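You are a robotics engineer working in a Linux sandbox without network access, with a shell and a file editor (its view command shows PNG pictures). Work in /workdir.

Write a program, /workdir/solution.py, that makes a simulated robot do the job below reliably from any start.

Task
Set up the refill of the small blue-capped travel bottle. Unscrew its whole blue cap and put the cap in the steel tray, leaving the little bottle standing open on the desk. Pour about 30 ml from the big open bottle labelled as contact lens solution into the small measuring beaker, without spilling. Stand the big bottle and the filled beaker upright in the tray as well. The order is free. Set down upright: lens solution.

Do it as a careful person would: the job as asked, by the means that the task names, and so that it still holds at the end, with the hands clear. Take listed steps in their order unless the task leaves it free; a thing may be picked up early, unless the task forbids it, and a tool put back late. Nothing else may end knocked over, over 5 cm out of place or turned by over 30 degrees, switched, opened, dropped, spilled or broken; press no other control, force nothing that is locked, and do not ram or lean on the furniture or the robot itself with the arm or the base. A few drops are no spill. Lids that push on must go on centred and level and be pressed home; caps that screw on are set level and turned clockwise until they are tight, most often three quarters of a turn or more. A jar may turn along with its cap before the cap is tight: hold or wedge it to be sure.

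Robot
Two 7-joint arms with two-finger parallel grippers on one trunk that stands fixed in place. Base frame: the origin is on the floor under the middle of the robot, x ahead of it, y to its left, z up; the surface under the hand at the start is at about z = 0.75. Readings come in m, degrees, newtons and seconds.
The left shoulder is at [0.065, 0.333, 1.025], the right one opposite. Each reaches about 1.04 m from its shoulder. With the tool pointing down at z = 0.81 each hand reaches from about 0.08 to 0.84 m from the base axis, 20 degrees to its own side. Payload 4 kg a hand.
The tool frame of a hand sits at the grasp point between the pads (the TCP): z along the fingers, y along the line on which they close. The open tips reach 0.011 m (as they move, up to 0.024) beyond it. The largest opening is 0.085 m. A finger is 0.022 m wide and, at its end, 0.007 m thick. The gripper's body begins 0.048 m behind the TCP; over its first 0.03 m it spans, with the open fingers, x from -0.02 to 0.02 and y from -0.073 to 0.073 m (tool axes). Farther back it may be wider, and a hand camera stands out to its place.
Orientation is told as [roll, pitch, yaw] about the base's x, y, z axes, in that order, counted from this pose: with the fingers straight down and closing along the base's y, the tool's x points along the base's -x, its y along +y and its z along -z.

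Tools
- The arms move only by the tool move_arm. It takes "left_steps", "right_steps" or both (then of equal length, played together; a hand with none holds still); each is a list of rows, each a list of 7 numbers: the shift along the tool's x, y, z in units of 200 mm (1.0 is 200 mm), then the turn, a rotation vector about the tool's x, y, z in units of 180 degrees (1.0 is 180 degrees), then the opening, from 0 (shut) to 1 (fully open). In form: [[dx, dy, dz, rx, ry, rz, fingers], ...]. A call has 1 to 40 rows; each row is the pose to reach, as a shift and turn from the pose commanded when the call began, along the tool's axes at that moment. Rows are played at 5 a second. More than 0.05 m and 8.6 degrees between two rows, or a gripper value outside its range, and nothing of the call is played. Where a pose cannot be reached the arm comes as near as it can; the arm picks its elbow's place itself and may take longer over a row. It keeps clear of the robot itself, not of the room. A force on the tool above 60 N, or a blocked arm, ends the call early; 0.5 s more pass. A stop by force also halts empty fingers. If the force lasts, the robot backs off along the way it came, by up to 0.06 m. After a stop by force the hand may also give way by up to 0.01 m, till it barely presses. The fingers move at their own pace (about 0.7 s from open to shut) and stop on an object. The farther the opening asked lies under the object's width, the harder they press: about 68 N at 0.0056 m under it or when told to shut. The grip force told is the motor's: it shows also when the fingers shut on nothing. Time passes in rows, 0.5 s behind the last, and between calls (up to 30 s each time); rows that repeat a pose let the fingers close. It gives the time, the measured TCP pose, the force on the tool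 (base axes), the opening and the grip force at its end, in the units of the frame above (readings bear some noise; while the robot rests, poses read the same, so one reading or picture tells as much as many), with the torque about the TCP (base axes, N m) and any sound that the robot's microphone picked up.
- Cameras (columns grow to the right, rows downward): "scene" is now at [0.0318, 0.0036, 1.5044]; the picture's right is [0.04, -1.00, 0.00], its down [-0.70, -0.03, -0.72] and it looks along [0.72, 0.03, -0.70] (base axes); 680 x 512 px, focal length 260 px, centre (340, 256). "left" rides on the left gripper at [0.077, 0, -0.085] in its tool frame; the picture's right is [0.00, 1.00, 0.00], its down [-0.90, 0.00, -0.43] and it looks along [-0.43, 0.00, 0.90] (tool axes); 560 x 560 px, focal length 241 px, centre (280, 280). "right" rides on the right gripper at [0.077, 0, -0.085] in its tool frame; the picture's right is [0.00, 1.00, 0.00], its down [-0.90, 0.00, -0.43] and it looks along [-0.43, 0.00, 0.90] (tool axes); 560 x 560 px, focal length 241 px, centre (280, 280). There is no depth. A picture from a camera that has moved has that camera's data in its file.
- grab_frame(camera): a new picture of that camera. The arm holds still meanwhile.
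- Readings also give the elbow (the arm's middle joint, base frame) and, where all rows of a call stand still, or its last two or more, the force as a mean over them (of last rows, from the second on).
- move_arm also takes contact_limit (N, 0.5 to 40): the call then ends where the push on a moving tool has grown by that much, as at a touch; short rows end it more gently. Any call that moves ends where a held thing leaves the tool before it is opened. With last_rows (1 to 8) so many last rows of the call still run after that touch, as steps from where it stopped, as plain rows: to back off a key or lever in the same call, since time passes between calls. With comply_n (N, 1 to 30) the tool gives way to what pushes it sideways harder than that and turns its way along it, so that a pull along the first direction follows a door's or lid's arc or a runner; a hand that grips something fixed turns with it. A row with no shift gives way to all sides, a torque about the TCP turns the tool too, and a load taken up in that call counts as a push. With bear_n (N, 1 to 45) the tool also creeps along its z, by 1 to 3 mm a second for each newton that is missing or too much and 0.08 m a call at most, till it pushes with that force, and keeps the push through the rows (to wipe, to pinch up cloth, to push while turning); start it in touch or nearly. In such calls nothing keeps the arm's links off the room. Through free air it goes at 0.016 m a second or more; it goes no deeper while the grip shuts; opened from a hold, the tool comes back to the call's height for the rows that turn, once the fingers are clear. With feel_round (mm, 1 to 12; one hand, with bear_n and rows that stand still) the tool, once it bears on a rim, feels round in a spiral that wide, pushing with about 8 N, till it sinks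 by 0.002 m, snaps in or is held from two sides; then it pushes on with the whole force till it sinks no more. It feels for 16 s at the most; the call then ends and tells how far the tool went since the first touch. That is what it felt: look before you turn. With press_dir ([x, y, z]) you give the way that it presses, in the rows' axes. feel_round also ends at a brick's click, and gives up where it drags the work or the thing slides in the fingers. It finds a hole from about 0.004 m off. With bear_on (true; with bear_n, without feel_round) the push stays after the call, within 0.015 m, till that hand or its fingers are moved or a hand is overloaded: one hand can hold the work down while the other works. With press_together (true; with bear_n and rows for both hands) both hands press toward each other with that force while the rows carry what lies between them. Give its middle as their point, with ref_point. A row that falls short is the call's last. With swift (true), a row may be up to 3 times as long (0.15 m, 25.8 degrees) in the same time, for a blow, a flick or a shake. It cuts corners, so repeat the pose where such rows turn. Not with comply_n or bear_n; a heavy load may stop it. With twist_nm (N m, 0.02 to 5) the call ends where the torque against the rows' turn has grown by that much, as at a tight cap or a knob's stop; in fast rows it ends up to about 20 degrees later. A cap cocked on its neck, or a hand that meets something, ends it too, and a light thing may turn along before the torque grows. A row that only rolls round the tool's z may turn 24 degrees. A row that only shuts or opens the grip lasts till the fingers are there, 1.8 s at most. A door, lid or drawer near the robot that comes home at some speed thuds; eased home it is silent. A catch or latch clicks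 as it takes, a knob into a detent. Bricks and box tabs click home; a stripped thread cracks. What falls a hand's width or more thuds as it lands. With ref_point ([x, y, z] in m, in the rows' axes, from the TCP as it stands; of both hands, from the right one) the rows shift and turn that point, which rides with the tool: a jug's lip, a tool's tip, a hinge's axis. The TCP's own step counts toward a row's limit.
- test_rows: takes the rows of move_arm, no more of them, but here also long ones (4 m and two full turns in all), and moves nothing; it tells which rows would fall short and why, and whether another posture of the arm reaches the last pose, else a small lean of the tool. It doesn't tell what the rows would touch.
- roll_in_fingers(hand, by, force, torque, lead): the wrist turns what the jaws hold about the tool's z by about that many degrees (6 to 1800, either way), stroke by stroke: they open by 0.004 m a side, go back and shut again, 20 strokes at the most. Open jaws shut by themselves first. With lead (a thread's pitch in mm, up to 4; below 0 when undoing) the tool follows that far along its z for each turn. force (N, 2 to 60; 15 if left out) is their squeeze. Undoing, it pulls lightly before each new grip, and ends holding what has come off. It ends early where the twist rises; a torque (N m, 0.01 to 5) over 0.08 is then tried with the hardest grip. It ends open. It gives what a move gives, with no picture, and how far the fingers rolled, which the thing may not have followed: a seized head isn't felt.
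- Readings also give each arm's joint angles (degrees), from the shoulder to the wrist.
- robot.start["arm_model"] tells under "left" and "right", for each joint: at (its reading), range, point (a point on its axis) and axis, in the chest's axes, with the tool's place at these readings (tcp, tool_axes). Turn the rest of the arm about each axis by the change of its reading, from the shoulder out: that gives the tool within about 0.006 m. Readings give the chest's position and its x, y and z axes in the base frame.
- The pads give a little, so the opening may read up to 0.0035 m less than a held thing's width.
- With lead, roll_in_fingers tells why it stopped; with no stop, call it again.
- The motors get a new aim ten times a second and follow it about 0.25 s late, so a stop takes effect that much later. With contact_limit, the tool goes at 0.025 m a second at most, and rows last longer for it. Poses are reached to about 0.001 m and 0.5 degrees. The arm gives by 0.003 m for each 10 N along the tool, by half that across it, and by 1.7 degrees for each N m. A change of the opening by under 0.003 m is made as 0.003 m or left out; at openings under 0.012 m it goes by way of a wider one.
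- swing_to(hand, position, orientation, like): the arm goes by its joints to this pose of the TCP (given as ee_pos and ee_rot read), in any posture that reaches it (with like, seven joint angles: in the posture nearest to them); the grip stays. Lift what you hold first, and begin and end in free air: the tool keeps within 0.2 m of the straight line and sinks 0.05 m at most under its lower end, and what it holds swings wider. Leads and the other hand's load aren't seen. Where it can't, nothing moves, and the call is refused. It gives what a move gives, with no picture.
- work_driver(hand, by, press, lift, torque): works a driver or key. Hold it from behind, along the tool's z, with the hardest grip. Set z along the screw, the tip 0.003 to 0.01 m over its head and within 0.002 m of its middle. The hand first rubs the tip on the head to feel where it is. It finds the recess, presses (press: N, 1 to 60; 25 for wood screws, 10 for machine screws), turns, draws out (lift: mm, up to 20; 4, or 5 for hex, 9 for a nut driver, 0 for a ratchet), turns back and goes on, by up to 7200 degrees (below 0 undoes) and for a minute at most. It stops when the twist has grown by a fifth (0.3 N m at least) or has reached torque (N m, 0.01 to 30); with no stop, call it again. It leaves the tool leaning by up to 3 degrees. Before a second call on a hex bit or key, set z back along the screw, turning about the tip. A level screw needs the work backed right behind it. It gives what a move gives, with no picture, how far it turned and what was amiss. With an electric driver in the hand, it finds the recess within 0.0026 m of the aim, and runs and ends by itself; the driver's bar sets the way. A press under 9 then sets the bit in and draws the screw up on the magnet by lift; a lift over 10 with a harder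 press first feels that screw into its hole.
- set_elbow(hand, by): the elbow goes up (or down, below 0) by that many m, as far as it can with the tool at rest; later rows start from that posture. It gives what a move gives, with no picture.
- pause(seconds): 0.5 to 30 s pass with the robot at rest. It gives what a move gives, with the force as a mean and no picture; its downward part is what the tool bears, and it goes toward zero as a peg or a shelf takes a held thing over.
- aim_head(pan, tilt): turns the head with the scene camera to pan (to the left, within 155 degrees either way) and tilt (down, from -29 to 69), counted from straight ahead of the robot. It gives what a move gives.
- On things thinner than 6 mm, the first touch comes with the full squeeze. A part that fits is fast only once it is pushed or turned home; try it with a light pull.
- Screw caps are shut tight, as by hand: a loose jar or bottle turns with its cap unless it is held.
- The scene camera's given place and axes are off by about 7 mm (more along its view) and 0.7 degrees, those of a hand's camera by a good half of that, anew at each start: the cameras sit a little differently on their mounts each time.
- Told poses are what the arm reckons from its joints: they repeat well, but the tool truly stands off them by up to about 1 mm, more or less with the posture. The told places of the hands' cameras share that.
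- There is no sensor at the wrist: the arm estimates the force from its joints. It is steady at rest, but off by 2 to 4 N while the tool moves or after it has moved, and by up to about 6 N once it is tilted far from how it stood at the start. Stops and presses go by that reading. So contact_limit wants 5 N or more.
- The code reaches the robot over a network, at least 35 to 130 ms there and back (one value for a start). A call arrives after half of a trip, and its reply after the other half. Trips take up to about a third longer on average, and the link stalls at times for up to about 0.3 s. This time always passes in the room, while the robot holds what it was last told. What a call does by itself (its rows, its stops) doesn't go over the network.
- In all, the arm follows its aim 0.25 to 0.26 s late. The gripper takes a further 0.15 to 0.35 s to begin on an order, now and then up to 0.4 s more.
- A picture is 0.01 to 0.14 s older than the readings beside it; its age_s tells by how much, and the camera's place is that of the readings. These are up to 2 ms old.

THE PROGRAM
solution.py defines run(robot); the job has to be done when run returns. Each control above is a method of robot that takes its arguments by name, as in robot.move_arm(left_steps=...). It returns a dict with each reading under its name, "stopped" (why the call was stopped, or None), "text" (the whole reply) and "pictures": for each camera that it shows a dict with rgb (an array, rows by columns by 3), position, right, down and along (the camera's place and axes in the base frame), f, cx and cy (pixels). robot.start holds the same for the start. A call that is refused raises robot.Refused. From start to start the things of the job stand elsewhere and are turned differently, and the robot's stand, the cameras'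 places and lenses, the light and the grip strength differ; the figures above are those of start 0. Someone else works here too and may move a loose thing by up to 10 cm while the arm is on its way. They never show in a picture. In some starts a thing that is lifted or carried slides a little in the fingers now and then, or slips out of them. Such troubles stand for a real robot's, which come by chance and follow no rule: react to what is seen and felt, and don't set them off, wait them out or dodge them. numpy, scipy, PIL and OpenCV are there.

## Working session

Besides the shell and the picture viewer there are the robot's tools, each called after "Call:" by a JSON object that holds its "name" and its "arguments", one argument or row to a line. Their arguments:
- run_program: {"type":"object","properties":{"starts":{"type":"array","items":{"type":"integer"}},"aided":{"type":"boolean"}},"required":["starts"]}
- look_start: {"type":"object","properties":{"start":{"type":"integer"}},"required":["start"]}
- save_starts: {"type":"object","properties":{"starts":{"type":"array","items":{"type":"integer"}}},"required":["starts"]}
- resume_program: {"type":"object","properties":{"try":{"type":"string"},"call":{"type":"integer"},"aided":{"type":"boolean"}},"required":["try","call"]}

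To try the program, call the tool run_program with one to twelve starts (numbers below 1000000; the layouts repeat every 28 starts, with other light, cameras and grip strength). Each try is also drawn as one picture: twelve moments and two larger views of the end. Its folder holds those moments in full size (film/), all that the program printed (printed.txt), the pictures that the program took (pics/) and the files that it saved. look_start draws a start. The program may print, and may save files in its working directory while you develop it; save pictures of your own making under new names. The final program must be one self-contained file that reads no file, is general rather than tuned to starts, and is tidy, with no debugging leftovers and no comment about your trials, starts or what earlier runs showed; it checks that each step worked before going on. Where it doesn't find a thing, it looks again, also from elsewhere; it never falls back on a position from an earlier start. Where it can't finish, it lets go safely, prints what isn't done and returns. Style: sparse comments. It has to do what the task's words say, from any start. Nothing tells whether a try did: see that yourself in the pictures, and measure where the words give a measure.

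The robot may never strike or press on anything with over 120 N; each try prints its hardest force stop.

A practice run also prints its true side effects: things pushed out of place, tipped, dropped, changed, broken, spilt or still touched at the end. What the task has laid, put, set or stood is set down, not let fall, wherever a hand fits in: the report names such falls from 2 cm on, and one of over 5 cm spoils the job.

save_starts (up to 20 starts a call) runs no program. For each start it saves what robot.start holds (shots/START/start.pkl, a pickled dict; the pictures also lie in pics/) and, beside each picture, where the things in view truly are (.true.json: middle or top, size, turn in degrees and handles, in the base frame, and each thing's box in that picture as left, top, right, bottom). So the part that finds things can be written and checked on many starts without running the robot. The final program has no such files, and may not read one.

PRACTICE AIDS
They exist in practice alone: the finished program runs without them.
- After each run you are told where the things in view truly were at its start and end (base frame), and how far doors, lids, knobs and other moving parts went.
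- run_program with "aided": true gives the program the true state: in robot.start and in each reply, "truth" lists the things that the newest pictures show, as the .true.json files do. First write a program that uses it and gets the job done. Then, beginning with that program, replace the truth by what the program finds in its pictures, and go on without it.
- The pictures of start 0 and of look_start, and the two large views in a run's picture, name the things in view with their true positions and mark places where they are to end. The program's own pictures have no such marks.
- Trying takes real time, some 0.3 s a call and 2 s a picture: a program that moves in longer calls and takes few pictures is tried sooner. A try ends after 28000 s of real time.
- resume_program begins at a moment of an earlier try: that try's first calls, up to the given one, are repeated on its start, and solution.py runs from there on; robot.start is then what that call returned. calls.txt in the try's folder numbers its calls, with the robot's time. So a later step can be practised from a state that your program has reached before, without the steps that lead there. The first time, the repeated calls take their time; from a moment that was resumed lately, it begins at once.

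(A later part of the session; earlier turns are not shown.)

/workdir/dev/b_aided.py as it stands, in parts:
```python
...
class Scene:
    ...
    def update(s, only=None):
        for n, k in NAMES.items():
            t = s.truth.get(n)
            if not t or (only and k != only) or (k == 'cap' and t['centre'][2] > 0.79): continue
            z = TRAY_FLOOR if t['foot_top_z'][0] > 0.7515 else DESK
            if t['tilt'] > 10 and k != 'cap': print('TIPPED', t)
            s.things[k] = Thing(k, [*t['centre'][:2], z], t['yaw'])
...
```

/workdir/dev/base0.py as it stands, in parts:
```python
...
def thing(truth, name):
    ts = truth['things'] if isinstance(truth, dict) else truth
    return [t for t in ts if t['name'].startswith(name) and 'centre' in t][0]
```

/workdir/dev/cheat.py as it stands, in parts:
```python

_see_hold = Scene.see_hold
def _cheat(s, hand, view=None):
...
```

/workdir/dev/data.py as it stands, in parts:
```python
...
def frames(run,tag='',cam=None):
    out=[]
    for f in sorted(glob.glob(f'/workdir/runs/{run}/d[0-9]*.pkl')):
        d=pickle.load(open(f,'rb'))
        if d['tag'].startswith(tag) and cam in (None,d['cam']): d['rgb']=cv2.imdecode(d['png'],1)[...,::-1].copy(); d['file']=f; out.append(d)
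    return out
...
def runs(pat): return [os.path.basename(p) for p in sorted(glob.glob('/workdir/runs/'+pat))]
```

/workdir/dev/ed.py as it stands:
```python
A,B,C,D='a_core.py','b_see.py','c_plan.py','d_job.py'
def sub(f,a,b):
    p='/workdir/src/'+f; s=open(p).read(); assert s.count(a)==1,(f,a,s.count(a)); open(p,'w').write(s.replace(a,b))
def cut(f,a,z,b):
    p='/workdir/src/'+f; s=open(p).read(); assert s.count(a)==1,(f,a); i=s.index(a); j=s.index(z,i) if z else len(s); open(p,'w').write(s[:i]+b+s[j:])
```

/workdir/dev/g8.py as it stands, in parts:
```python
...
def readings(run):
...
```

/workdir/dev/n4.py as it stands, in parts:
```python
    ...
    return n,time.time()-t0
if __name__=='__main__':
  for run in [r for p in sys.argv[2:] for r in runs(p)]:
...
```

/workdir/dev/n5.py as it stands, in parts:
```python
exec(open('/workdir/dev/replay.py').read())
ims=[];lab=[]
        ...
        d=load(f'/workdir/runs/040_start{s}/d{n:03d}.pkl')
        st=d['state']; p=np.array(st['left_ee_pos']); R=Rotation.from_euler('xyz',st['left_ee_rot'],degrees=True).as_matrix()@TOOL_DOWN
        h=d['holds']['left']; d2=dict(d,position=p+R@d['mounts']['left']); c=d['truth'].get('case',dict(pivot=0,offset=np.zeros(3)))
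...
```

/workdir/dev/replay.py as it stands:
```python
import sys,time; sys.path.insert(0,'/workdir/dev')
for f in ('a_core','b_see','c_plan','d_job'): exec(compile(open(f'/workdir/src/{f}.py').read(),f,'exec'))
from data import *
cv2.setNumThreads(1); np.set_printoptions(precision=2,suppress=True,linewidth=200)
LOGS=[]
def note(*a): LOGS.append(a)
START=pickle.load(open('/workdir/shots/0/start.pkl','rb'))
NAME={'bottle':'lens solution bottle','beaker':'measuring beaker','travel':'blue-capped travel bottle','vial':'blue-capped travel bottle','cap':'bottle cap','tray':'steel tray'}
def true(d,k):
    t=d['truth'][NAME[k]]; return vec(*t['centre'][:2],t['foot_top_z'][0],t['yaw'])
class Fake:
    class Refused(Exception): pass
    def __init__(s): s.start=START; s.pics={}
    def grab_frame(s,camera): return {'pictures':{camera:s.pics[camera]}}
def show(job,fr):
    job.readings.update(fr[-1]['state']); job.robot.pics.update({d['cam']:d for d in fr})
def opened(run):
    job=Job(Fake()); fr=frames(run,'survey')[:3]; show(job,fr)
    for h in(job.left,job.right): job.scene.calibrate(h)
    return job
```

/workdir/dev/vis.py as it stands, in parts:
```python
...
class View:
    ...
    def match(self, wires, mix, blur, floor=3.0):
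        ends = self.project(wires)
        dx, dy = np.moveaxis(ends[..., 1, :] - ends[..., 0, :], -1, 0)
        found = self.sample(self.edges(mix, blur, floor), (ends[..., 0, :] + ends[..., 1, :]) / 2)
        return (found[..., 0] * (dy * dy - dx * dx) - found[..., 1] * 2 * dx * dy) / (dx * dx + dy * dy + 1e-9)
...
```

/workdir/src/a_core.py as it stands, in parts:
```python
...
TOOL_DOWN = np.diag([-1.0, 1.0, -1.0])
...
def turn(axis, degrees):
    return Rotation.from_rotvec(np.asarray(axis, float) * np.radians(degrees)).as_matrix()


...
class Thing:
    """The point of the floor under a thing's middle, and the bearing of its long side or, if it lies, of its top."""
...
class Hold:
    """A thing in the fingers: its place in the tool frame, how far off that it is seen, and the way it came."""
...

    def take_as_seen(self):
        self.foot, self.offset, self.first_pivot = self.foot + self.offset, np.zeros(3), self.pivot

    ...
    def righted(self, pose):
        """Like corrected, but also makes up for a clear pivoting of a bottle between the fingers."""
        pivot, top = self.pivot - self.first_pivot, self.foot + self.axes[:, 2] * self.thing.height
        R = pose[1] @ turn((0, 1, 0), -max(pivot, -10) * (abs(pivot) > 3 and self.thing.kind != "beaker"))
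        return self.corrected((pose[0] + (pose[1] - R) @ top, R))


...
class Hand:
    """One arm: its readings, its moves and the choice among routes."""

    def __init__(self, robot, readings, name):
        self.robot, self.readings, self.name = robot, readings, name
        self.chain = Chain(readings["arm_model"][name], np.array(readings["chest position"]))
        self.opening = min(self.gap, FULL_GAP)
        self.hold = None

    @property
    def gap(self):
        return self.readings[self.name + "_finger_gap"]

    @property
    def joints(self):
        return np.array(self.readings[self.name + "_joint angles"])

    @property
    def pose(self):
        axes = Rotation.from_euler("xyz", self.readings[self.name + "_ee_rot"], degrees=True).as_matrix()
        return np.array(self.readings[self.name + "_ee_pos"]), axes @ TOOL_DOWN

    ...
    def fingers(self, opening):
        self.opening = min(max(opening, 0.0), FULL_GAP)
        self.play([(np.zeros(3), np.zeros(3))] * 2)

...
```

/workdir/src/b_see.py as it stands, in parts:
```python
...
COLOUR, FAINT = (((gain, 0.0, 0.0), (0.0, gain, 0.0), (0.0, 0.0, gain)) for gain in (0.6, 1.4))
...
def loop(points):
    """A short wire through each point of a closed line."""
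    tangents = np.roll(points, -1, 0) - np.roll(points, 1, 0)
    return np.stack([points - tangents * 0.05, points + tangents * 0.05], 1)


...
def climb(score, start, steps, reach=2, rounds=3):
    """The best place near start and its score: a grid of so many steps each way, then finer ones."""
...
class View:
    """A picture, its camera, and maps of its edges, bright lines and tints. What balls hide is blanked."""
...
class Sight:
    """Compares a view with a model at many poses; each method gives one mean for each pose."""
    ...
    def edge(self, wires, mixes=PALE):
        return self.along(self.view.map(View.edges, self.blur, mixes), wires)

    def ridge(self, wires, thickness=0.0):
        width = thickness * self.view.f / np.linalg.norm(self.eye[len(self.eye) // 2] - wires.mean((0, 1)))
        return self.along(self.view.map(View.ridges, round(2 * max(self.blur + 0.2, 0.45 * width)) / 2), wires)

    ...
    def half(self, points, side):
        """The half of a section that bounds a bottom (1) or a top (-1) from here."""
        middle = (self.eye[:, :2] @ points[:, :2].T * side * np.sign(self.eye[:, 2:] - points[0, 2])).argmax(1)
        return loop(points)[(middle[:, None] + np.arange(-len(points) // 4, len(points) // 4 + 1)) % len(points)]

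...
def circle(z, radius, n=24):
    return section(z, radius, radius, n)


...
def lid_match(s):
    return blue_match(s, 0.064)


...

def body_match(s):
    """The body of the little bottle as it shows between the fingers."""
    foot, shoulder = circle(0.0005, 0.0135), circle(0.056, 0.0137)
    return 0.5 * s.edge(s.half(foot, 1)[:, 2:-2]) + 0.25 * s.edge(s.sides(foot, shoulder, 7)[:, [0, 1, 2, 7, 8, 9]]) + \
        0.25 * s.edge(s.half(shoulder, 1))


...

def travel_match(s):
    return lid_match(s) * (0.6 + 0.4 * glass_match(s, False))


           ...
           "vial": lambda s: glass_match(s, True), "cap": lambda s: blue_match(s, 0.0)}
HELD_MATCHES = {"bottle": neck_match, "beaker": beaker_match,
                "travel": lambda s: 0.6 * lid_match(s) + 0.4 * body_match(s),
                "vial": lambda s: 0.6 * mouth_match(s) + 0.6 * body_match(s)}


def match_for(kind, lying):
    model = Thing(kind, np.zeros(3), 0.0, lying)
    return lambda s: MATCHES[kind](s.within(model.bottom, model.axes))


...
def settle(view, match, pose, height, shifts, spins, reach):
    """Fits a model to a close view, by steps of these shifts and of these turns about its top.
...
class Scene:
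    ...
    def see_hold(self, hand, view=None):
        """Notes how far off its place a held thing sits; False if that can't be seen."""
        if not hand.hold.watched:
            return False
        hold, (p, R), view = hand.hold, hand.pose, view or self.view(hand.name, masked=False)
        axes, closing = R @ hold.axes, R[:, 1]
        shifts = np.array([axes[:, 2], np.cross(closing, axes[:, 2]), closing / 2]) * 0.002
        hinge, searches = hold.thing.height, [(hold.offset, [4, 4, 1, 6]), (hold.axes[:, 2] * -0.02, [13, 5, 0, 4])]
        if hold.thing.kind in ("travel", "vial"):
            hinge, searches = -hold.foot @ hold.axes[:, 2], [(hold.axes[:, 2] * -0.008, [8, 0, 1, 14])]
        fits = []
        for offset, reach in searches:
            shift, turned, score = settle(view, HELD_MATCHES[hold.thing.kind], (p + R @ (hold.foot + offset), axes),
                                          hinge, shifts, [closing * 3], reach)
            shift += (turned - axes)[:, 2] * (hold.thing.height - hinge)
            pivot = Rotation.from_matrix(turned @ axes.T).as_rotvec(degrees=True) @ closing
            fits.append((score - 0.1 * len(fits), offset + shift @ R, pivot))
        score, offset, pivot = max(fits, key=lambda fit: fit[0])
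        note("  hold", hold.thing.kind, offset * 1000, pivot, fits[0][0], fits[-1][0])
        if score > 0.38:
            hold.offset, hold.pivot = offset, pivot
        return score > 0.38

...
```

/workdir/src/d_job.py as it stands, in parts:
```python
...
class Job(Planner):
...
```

View /workdir/v/a.png

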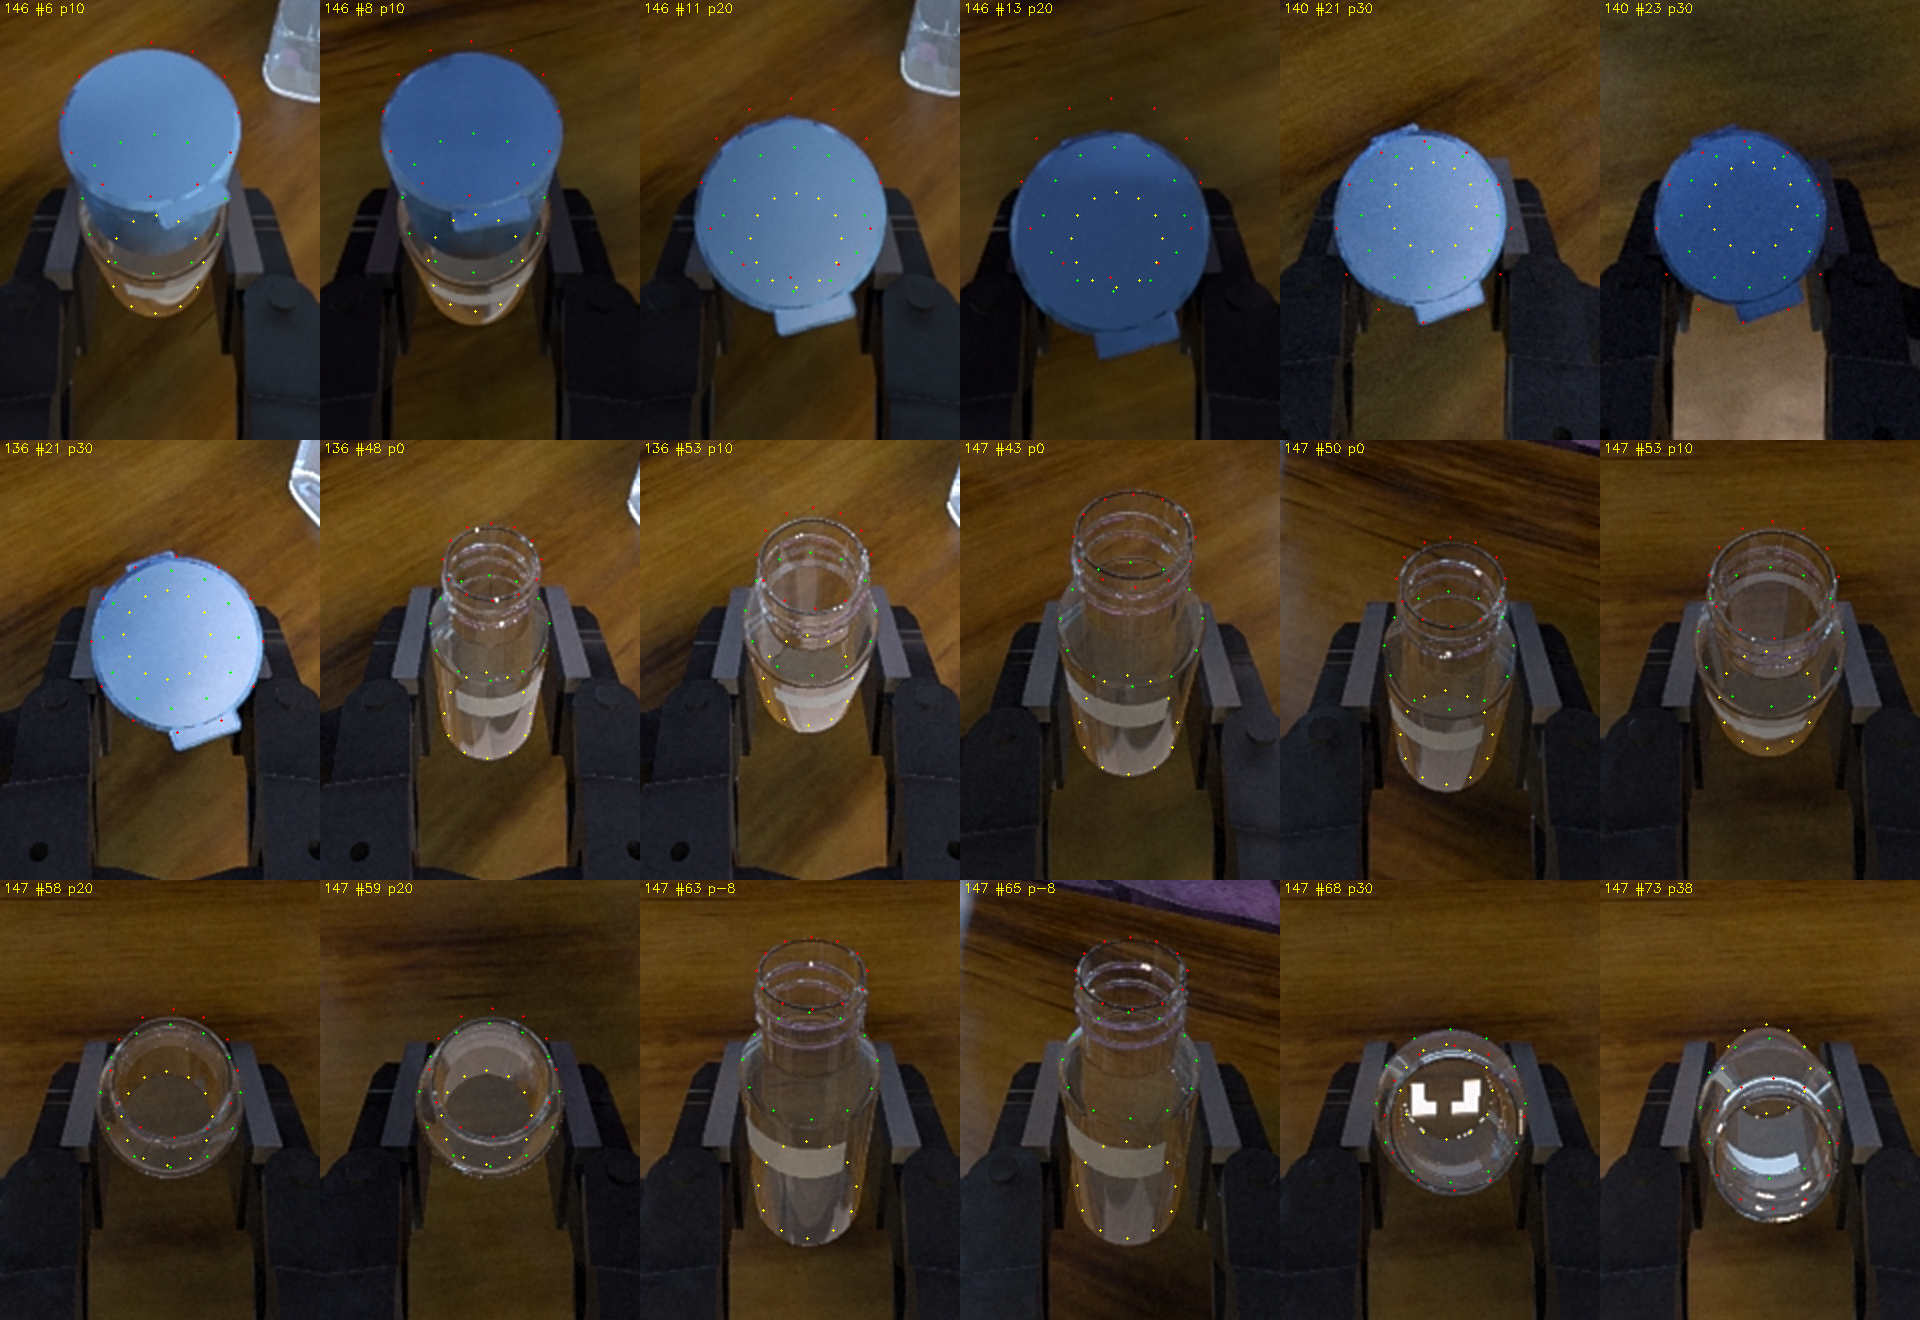

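```bash
cd /workdir/dev; cat > n6.py <<'EOF'
exec(open('/workdir/dev/replay.py').read())
def cases(kind,pats):
    out=[]
    for run in [r for p in pats for r in runs(p)]:
        for d in frames(run,'see_hold'):
            if d['cam']=='left' and d['holds'].get('left',{}).get('kind')==kind and 'take' not in d['tag']:
                st=d['state']; p=np.array(st['left_ee_pos']); R=Rotation.from_euler('xyz',st['left_ee_rot'],degrees=True).as_matrix()@TOOL_DOWN
                c=d['truth'].get('case',dict(pivot=0,offset=np.zeros(3))); h=d['holds']['left']
                out.append((run[-3:]+'#'+d['file'][-6:-4],View(d,p+R@d['mounts']['left']),p,R,h,c))
    return out
def fit(case,match,H,b1=1.2,b2=0.8,ps=1.0,lat=1,pen=0.0):
    name,view,p,R,h,c=case; axes,closing=R@h['axes'],R[:,1]; foot=p+R@h['foot']; hinge=-h['foot']@h['axes'][:,2]
    shifts=np.array([axes[:,2]*0.002,np.cross(closing,axes[:,2])*0.001,closing*0.0005])
    def place(a):
        T=Rotation.from_rotvec(np.radians(a[:,3:])*closing).as_matrix()@axes
        return foot+a[:,:3]@shifts+(axes[:,2]-T[:,:,2])*hinge,T
    prior=lambda a:pen*(a[:,1]**2/9)
    best,_=climb(lambda a:match(Sight(view,*place(a),b1))-prior(a),[-4,0,0,14],[1,1.5,1,ps],[6,lat,1,int(28/ps)],1)
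    best,s=climb(lambda a:match(Sight(view,*place(a),b2))-prior(a),best,[.5,.5,.5,ps/2],2,3)
    f,T=place(best[None]); off=(f[0]+T[0][:,2]*H-foot-axes[:,2]*H)@R
    return off,best[3],s
def report(C,match,H,show=False,**k):
    t0=time.time(); F=[fit(c,match,H,**k) for c in C]; dp=np.array([f[1]-c[5]['pivot'] for f,c in zip(F,C)]); do=np.array([np.linalg.norm(f[0]-c[5]['offset']) for f,c in zip(F,C)])*1000
    print('n%d piv med%.1f >5:%d >10:%d | off med%.1f >6:%d | score min%.2f med%.2f %.2fs'%(len(C),np.median(abs(dp)),(abs(dp)>5).sum(),(abs(dp)>10).sum(),np.median(do),(do>6).sum(),min(f[2] for f in F),np.median([f[2] for f in F]),(time.time()-t0)/len(C)),
      ' '.join('%s(p%d:%+.0f,%.0fmm)'%(c[0],c[5]['pivot'],a,b) for c,a,b in zip(C,dp,do) if abs(a)>5 or b>6 or show),flush=True)
if __name__=='__main__':
    C=cases('vial',['039_*','040_*'])
    def parts(s,w):
        foot,sh,mouth=circle(0.0005,0.0135),circle(0.0553,0.0139),circle(0.0795,0.0094)
        v=w[0]*-s.ridge(loop(mouth))+w[1]*s.edge(loop(mouth))+w[2]*s.edge(s.half(foot,1)[:,2:-2])+w[3]*s.edge(s.half(sh,1))
        if w[4]: v=v-w[4]*s.edge(s.half(circle(0.0835,0.0115),-1)[:,2:-2])
        if w[5]: v=v+w[5]*s.edge(loop(sh))
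        return v
    for w in((.6,0,.3,.15,0,0),(.3,.3,.3,.2,0,0),(0,.5,.3,.2,0,0),(.3,.3,.3,.2,.3,0),(.4,.3,.25,0,.3,.3)):
        print(w,end=' '); report(C,lambda s:parts(s,w),0.08)
EOF
python3 n6.py
```

```text
(0.6, 0, 0.3, 0.15, 0, 0) n52 piv med1.8 >5:2 >10:2 | off med5.6 >6:23 | score min0.52 med0.66 0.33s 144#41(p0:+28,20mm) 144#42(p0:+23,16mm) 145#17(p0:-3,10mm) 145#18(p0:+3,6mm) 145#19(p0:-4,6mm) 146#19(p0:+3,7mm) 146#22(p0:-3,9mm) 136#42(p0:+2,7mm) 136#48(p0:+3,7mm) 136#55(p10:+2,13mm) 147#42(p0:+2,6mm) 147#44(p0:+2,6mm) 147#49(p0:+2,7mm) 147#50(p0:-2,9mm) 147#53(p10:+1,10mm) 147#54(p10:+1,11mm) 147#55(p10:+2,11mm) 147#63(p-8:-3,15mm) 147#64(p-8:-3,16mm) 147#65(p-8:-3,15mm) 147#73(p38:-2,11mm) 147#74(p38:-2,12mm) 147#75(p38:-2,12mm)
(0.3, 0.3, 0.3, 0.2, 0, 0) n52 piv med1.4 >5:2 >10:2 | off med3.4 >6:15 | score min0.51 med0.77 0.10s 144#42(p0:+23,16mm) 144#45(p0:+23,17mm) 145#17(p0:-3,10mm) 146#19(p0:+3,6mm) 147#42(p0:+1,7mm) 147#44(p0:+2,7mm) 147#48(p0:+1,8mm) 147#49(p0:+1,8mm) 147#54(p10:+1,11mm) 147#63(p-8:-3,14mm) 147#64(p-8:-4,17mm) 147#65(p-8:-4,10mm) 147#73(p38:-1,9mm) 147#74(p38:-2,11mm) 147#75(p38:-2,10mm)
(0, 0.5, 0.3, 0.2, 0, 0) n52 piv med1.6 >5:0 >10:0 | off med2.7 >6:4 | score min0.56 med0.85 0.13s 147#63(p-8:+1,10mm) 147#64(p-8:+1,9mm) 147#70(p30:-2,6mm) 147#73(p38:-1,7mm)
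(0.3, 0.3, 0.3, 0.2, 0.3, 0) n52 piv med1.1 >5:1 >10:1 | off med3.3 >6:12 | score min0.55 med0.77 0.11s 144#42(p0:+23,17mm) 144#43(p0:+1,7mm) 144#44(p0:+1,7mm) 144#45(p0:+5,17mm) 147#44(p0:+1,7mm) 147#63(p-8:-4,16mm) 147#64(p-8:-4,16mm) 147#65(p-8:-3,14mm) 147#69(p30:-3,6mm) 147#73(p38:-1,9mm) 147#74(p38:-2,10mm) 147#75(p38:-2,10mm)
(0.4, 0.3, 0.25, 0, 0.3, 0.3) n52 piv med0.9 >5:2 >10:2 | off med3.3 >6:7 | score min0.60 med0.80 0.15s 144#44(p0:+26,21mm) 147#63(p-8:-4,16mm) 147#64(p-8:-3,15mm) 147#65(p-8:-3,14mm) 147#73(p38:-1,9mm) 147#74(p38:-15,8mm) 147#75(p38:-2,11mm)
```

```bash
cd /workdir/dev; cat > n7.py <<'EOF'
from n6 import *
C=cases('vial',['039_*','040_*'])
def parts(s,w,r=0.0094,z=0.0795):
    foot,sh,mouth=circle(0.0005,0.0135),circle(0.0553,0.0139),circle(z,r)
    v=w[0]*s.edge(loop(mouth))+w[1]*s.edge(s.half(foot,1)[:,2:-2])+w[2]*s.edge(s.half(sh,1))
    if w[3]: v=v-w[3]*s.edge(s.half(circle(0.0835,0.0115),-1)[:,2:-2])
    if w[4]: v=v+w[4]*s.edge(loop(sh))
    if w[5]: v=v+w[5]*s.edge(s.half(mouth,-1)[:,1:-1])
    return v
for w,k in(((.5,.3,.2,0,0,0),dict(lat=0)),((.5,.3,.2,0,0,0),dict(pen=.03)),((.5,.3,.2,0,0,0),dict(b1=0.8)),((.5,.3,.2,0,0,0),dict(b1=1.6)),((.5,.3,.2,0,0,0),dict(b1=1.6,ps=1.5,lat=0)),((.5,.25,0,0,.3,0),{}),((.5,.3,.2,.3,0,0),{}),((.5,.25,0,.3,.3,0),{}),((.35,.25,.2,.3,0,.2),{})):
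    print(w,k,end=' '); report(C,lambda s:parts(s,w),0.08,**k)
C=cases('travel',['039_*','040_*'])
def tparts(s,w):
    foot,sh=circle(0.0005,0.0135),circle(0.0553,0.0139)
    v=w[0]*lid_match(s)+w[1]*s.edge(s.half(foot,1)[:,2:-2])+w[2]*s.edge(s.half(sh,1))
    if w[3]: v=v+w[3]*s.edge(loop(circle(0.0893,0.0116)),COLOUR)
    return v
for w,k in(((.6,.2,.1,0),{}),((.5,.2,.1,.3),{}),((.3,.2,.1,.5),{}),((0,.3,.2,.6),{}),((.5,.2,.1,.3),dict(b1=1.6,ps=1.5,lat=0))):
    print(w,k,end=' '); report(C,lambda s:tparts(s,w),0.09,**k)
EOF
python3 n7.py
```

```text
(0.5, 0.3, 0.2, 0, 0, 0) {'lat': 0} n52 piv med1.8 >5:1 >10:1 | off med2.4 >6:7 | score min0.55 med0.83 0.13s 144#45(p0:-0,8mm) 147#63(p-8:+26,20mm) 147#64(p-8:-3,9mm) 147#65(p-8:-3,10mm) 147#69(p30:-2,6mm) 147#70(p30:-2,6mm) 147#73(p38:-1,7mm)
(0.5, 0.3, 0.2, 0, 0, 0) {'pen': 0.03} n52 piv med1.6 >5:0 >10:0 | off med2.6 >6:4 | score min0.55 med0.85 0.07s 147#63(p-8:+1,10mm) 147#64(p-8:+1,9mm) 147#70(p30:-2,6mm) 147#73(p38:-1,7mm)
(0.5, 0.3, 0.2, 0, 0, 0) {'b1': 0.8} n52 piv med1.5 >5:1 >10:1 | off med2.6 >6:8 | score min0.60 med0.85 0.07s 147#41(p0:-3,9mm) 147#44(p0:+1,9mm) 147#45(p0:-2,8mm) 147#63(p-8:+1,10mm) 147#64(p-8:+1,9mm) 147#68(p30:-14,19mm) 147#70(p30:-2,6mm) 147#73(p38:-1,7mm)
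(0.5, 0.3, 0.2, 0, 0, 0) {'b1': 1.6} n52 piv med1.6 >5:0 >10:0 | off med3.0 >6:6 | score min0.56 med0.85 0.13s 147#63(p-8:+1,10mm) 147#64(p-8:+1,9mm) 147#65(p-8:-3,10mm) 147#70(p30:-2,6mm) 147#73(p38:-1,7mm) 147#75(p38:-1,7mm)
(0.5, 0.3, 0.2, 0, 0, 0) {'b1': 1.6, 'ps': 1.5, 'lat': 0} n52 piv med1.8 >5:1 >10:1 | off med2.5 >6:8 | score min0.55 med0.84 0.03s 144#45(p0:-0,8mm) 147#63(p-8:+0,10mm) 147#64(p-8:+26,20mm) 147#65(p-8:-4,11mm) 147#69(p30:-2,6mm) 147#70(p30:-2,6mm) 147#73(p38:-1,7mm) 147#74(p38:-1,8mm)
(0.5, 0.25, 0, 0, 0.3, 0) {} n52 piv med1.6 >5:1 >10:0 | off med2.4 >6:6 | score min0.52 med0.83 0.10s 147#60(p20:+6,9mm) 147#63(p-8:-2,8mm) 147#64(p-8:-3,9mm) 147#73(p38:-1,7mm) 147#74(p38:-1,7mm) 147#75(p38:-5,6mm)
(0.5, 0.3, 0.2, 0.3, 0, 0) {} n52 piv med1.5 >5:0 >10:0 | off med2.4 >6:9 | score min0.56 med0.84 0.10s 144#43(p0:+0,8mm) 144#44(p0:+0,8mm) 144#45(p0:-0,9mm) 147#63(p-8:+1,9mm) 147#64(p-8:+2,8mm) 147#65(p-8:+2,8mm) 147#69(p30:-2,6mm) 147#73(p38:-1,7mm) 147#75(p38:-1,9mm)
(0.5, 0.25, 0, 0.3, 0.3, 0) {} n52 piv med1.4 >5:2 >10:2 | off med2.3 >6:6 | score min0.56 med0.83 0.12s 144#45(p0:+24,18mm) 147#63(p-8:+26,20mm) 147#64(p-8:+1,9mm) 147#65(p-8:+1,9mm) 147#73(p38:-1,7mm) 147#74(p38:-0,6mm)
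(0.35, 0.25, 0.2, 0.3, 0, 0.2) {} n52 piv med1.5 >5:1 >10:1 | off med2.0 >6:4 | score min0.56 med0.84 0.12s 144#45(p0:+0,8mm) 147#63(p-8:+26,20mm) 147#64(p-8:+2,8mm) 147#73(p38:-0,6mm)
(0.6, 0.2, 0.1, 0) {} n83 piv med0.8 >5:8 >10:6 | off med1.6 >6:8 | score min0.51 med0.93 0.39s 136#21(p30:-12,9mm) 136#22(p30:-11,9mm) 136#23(p30:-10,13mm) 140#21(p30:-18,20mm) 140#22(p30:-18,21mm) 140#23(p30:-11,11mm) 146#12(p20:-9,12mm) 146#13(p20:-8,11mm)
(0.5, 0.2, 0.1, 0.3) {} n83 piv med0.5 >5:5 >10:0 | off med1.2 >6:1 | score min0.70 med1.12 0.17s 136#21(p30:-5,0mm) 140#21(p30:-7,2mm) 140#22(p30:-7,3mm) 140#23(p30:-7,3mm) 146#13(p20:+8,7mm)
(0.3, 0.2, 0.1, 0.5) {} n83 piv med0.4 >5:4 >10:0 | off med1.2 >6:1 | score min0.76 med1.12 0.19s 140#21(p30:-7,2mm) 140#22(p30:-7,3mm) 140#23(p30:-7,3mm) 146#13(p20:+8,7mm)
(0, 0.3, 0.2, 0.6) {} n83 piv med0.4 >5:5 >10:0 | off med1.4 >6:1 | score min0.68 med1.06 0.16s 136#22(p30:-5,1mm) 140#21(p30:-7,2mm) 140#22(p30:-7,3mm) 140#23(p30:-7,3mm) 146#13(p20:+8,7mm)
(0.5, 0.2, 0.1, 0.3) {'b1': 1.6, 'ps': 1.5, 'lat': 0} n83 piv med0.4 >5:3 >10:0 | off med1.0 >6:1 | score min0.67 med1.11 0.19s 140#22(p30:-6,3mm) 140#23(p30:-6,3mm) 146#13(p20:+7,7mm)
```

```bash
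cd /workdir/dev; python3 - <<'EOF'
from ed import *
cut(B,'def body_match(s):','def travel_match','''def body_match(s):
    """The bottom and the shoulder of the little bottle, as they show between the fingers."""
    return 0.3 * s.edge(s.half(circle(0.0005, 0.0135), 1)[:, 2:-2]) + 0.2 * s.edge(s.half(circle(0.0553, 0.0139), 1))


''')
cut(B,'HELD_MATCHES = ','def match_for','''HELD_MATCHES = {
    "bottle": neck_match,
    "beaker": beaker_match,
    "travel": lambda s: 0.4 * lid_match(s) + 0.3 * s.edge(loop(circle(0.0893, 0.0116)), COLOUR) + 0.6 * body_match(s),
    "vial": lambda s: 0.5 * s.edge(loop(circle(0.0795, 0.0094))) + body_match(s),
}


''')
cut(B,'''        axes, closing = R @ hold.axes, R[:, 1]''','''        score, offset, pivot = max(fits''','''        height, axis, closing = hold.thing.height, hold.axes[:, 2], R[:, 1]
        hinge, steps, near, wide = height, (0.002, 0.002, 0.001, 3), [4, 4, 1, 6], [13, 5, 0, 4]
        if hold.thing.kind in ("travel", "vial"):
            hinge, steps, near, wide = -hold.foot @ axis, (0.002, 0.0015, 0.0005, 1), [2, 1, 1, 6], [7, 1, 1, 36]
        fits = []
        for offset, pivot, reach in ((hold.offset, hold.pivot, near), (axis * steps[0] * (3 - wide[0]), 0.0, wide)):
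            axes = turn(closing, pivot) @ R @ hold.axes
            foot = p + R @ (hold.top + offset) - axes[:, 2] * height
            shifts = np.array([axes[:, 2], np.cross(closing, axes[:, 2]), closing]) * np.c_[steps[:3]].T
            shift, turned, score = settle(view, HELD_MATCHES[hold.thing.kind], (foot, axes), hinge, shifts,
                                          [closing * steps[3]], reach)
            shift += (turned - axes)[:, 2] * (height - hinge)
            pivot += Rotation.from_matrix(turned @ axes.T).as_rotvec(degrees=True) @ closing
            fits.append((score - 0.1 * len(fits), offset + shift @ R, pivot))
''')
sub(A,'''    def take_as_seen(self):''','''    @property
    def top(self):
        return self.foot + self.axes[:, 2] * self.thing.height

    def take_as_seen(self):''')
sub(A,'''        pivot, top = self.pivot - self.first_pivot, self.foot + self.axes[:, 2] * self.thing.height
''','''        pivot = self.pivot - self.first_pivot
''')
sub(A,'(pose[1] - R) @ top, R','(pose[1] - R) @ self.top, R')
EOF
python3 -c "
import numpy as np
print(np.c_[(0.002,0.0015,0.0005)].T.shape)"
cat > n8.py <<'EOF'
exec(open('/workdir/dev/replay.py').read())
job=Job(Fake()); hand=job.left
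for run in [r for p in sys.argv[2:] for r in runs(p)]:
    out=[]; key=None; ts=[]
    for d in frames(run,'see_hold'):
        h=d['holds'].get(d['cam'],{}); hand=job.scene.hands.get(d['cam'])
        if h.get('kind') not in sys.argv[1].split(','): continue
        job.readings.update(d['state']); job.scene.mounts=d['mounts']; c=d['truth'].get('case')
        new=(h['axes'].round(5).tobytes(),c and c['pivot'],c and c['offset'].tobytes())
        if new!=key or 'take' in d['tag']:
            hand.hold=Hold(Thing(h['kind'],(0,0,0)),hand.pose,0.06,True); hand.hold.foot,hand.hold.axes=h['foot'],h['axes']; key=new
            out.append('\n   %s '%h['kind']+('T(%.0f,%.0f p%d)'%(c['offset'][0]*1000,c['offset'][2]*1000,c['pivot']) if c else ''))
        hand.hold.thing=Thing(h['kind'],(0,0,0))
        job.robot.pics[d['cam']]=d; t0=time.time(); job.scene.see_hold(hand); n=LOGS[-1]; ts.append(time.time()-t0)
        if 'take' in d['tag']: hand.hold.take_as_seen()
        out.append('%s%s(%.0f,%.0f p%.0f %.2f/%.2f)'%(h['kind'][0],d['file'][-6:-4],n[2][0],n[2][2],n[3],n[4],n[5]))
    print(run,' '.join(out),'max %.2fs'%max(ts or [0]),flush=True)
EOF
python3 n8.py travel,vial '039_*' '040_*'
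```

```text
(3, 1)
039_start137 
   travel  t07(-1,0 p-0 1.10/1.00) t08(-0,0 p-0 1.10/1.00) t09(-0,0 p-0 1.11/1.00) t10(-0,1 p-0 1.04/0.94) t11(-0,0 p-0 1.05/0.95) t12(-0,0 p-0 1.02/0.92) t13(-1,1 p-0 0.94/0.84) t14(-0,0 p-0 0.98/0.88) v18(0,2 p-2 0.81/0.71) v19(0,3 p-2 0.78/0.68) v20(-4,0 p2 0.80/0.70) v21(-1,-4 p3 0.90/0.79) v22(2,1 p-1 0.94/0.84) max 0.33s
039_start144 
   travel  t30(0,0 p-0 1.02/0.92) t31(-0,0 p-0 1.01/0.91) t32(-0,0 p-0 1.01/0.91) t33(-0,1 p-0 0.98/0.88) t34(-0,1 p-1 0.99/0.89) t35(-0,2 p-1 0.93/0.83) t36(-1,4 p-2 0.93/0.83) t37(-1,4 p-2 0.93/0.83) v41(-0,4 p-2 0.74/0.64) v42(1,-0 p-3 0.70/0.56) v43(-2,-5 p1 0.79/0.54) v44(-2,-4 p1 0.80/0.68) v45(-3,-4 p1 0.84/0.69) max 0.34s
039_start145 
   travel  t07(-2,3 p-2 1.05/0.95) t08(0,0 p-2 1.06/0.96) t09(-0,-0 p-2 0.89/0.79) t10(0,-1 p-2 0.97/0.88) t11(0,-4 p-0 0.87/0.77) t12(0,-3 p-0 0.86/0.76) t13(0,-3 p-0 0.85/0.75) v17(2,-2 p-2 0.66/0.55) v18(0,-1 p-2 0.74/0.64) v19(1,-2 p-2 0.83/0.73) max 0.32s
039_start146 
   travel  t07(0,-2 p0 1.02/0.92) t08(-0,-0 p0 1.03/0.93) t09(0,0 p0 1.06/0.96) t10(-0,1 p0 1.03/0.93) t11(-0,-0 p-0 1.03/0.93) t12(-0,-0 p0 1.01/0.91) t13(-0,0 p1 0.93/0.83) t14(-0,0 p1 0.91/0.81) v18(-5,6 p-1 0.69/0.61) v19(-6,8 p-2 0.64/0.61) v20(-6,6 p-3 0.76/0.66) v21(-8,2 p0 0.77/0.74) v22(1,0 p-3 0.79/0.79) max 0.39s
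040_start136 
   travel T(-5,-8 p10) t06(-6,-7 p10 0.82/1.00) t07(-6,-7 p10 1.06/0.96) t08(-6,-7 p10 1.10/1.00) 
   travel T(-12,-13 p20) t11(-13,-13 p20 0.33/0.85) t12(-13,-13 p20 0.99/0.90) t13(-13,-13 p19 0.98/0.85) 
   travel T(-2,8 p-7) t16(-2,7 p-7 1.02/0.92) t17(-2,7 p-7 1.02/0.94) t18(-2,7 p-7 1.02/0.92) 
   travel T(-17,-21 p30) t21(-16,-21 p25 0.12/0.54) t22(-16,-21 p21 0.82/0.61) t23(-16,-21 p21 0.85/0.60) 
   travel  t30(-1,-0 p-0 1.09/0.99) t31(0,0 p0 1.05/0.95) t32(-0,-0 p-0 1.10/1.00) t33(-1,1 p-1 0.96/0.86) t34(-0,-0 p0 1.03/0.93) t35(-0,0 p-0 1.03/0.93) t36(-0,1 p-0 0.99/0.89) t37(-0,1 p-0 1.00/0.90) v41(2,-1 p-0 0.75/0.65) v42(-4,-1 p3 0.78/0.69) v43(-2,-2 p2 0.74/0.63) v44(-2,-2 p2 0.87/0.76) v45(-2,-2 p2 0.90/0.79) 
   vial T(-11,5 p0) v48(-14,3 p2 0.70/0.72) v49(-13,1 p3 0.86/0.75) v50(-9,0 p2 0.92/0.82) 
   vial T(-4,-6 p10) v53(-6,-3 p7 0.83/0.83) v54(-4,-9 p10 1.01/0.90) v55(-6,-5 p9 1.00/0.90) max 0.37s
040_start140 
   travel T(-5,-8 p10) t06(-6,-8 p10 0.83/0.93) t07(-6,-7 p10 1.07/0.97) t08(-6,-8 p10 1.02/0.92) 
   travel T(-12,-13 p20) t11(-12,-12 p19 0.42/0.91) t12(-12,-12 p19 1.00/0.89) t13(-12,-12 p19 1.00/0.90) 
   travel T(-2,8 p-7) t16(-3,9 p-7 0.99/0.89) t17(-3,9 p-7 1.01/0.91) t18(-3,9 p-7 1.01/0.91) 
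   travel T(-17,-21 p30) t21(-16,-19 p23 0.15/0.58) t22(-15,-19 p20 0.76/0.55) t23(-15,-19 p17 0.87/0.60) max 0.31s
040_start146 
   travel T(-5,-8 p10) t06(-5,-10 p10 0.81/0.96) t07(-5,-10 p10 1.05/0.95) t08(-5,-10 p9 1.07/0.97) 
   travel T(-12,-13 p20) t11(-13,-18 p20 0.35/0.63) t12(-13,-17 p18 0.80/0.63) t13(-13,-20 p19 0.71/0.59) max 0.30s
040_start147 
   travel T(-5,-8 p10) t06(-5,-10 p14 0.84/0.87) t07(-5,-8 p10 1.06/0.96) t08(-6,-8 p10 1.05/0.95) 
   travel T(-12,-13 p20) t11(-12,-14 p18 0.33/0.85) t12(-12,-13 p18 0.95/0.85) t13(-13,-13 p18 0.95/0.85) 
   travel T(-2,8 p-7) t16(-3,7 p-7 1.03/0.93) t17(-3,6 p-7 1.04/0.94) t18(-3,7 p-7 1.02/0.91) 
   travel T(-17,-21 p30) t21(-16,-22 p33 0.14/0.71) t22(-16,-22 p34 0.86/0.76) t23(-17,-22 p35 0.88/0.76) 
   travel  t30(-1,-1 p-0 1.08/0.98) t31(0,-0 p-0 1.06/0.95) t32(0,0 p-0 1.07/0.97) t33(0,0 p-0 1.04/0.94) t34(-0,0 p-0 0.98/0.88) t35(-0,1 p-0 0.99/0.89) t36(-0,2 p-1 1.00/0.90) t37(-0,2 p-1 1.01/0.91) v41(-2,-2 p2 0.56/0.46) v42(2,-5 p2 0.78/0.70) v43(-1,-3 p3 0.87/0.78) v44(-1,-3 p2 0.83/0.73) v45(2,1 p-1 0.91/0.80) 
   vial T(-11,5 p0) v48(-11,4 p-1 0.46/0.82) v49(-11,5 p-2 0.91/0.80) v50(-11,4 p-1 0.96/0.86) 
   vial T(-4,-6 p10) v53(-7,-2 p7 0.83/0.82) v54(-5,-6 p9 0.99/0.89) v55(-5,-6 p9 0.91/0.81) 
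   vial T(-12,-9 p20) v58(-14,-6 p17 0.33/0.81) v59(-12,-11 p20 0.85/0.75) v60(-11,-11 p18 0.87/0.77) 
   vial T(-3,7 p-8) v63(-12,10 p-7 0.56/0.67) v64(-8,5 p-6 0.82/0.69) v65(-5,2 p-5 0.87/0.68) 
   vial T(-13,-17 p30) v68(-13,-19 p30 0.33/0.72) v69(-11,-19 p25 0.92/0.84) v70(-12,-18 p26 0.92/0.86) 
   vial T(-21,-14 p38) v73(-18,-19 p37 0.36/0.88) v74(-20,-15 p38 0.94/0.82) v75(-18,-19 p38 0.94/0.87) max 0.31s
```

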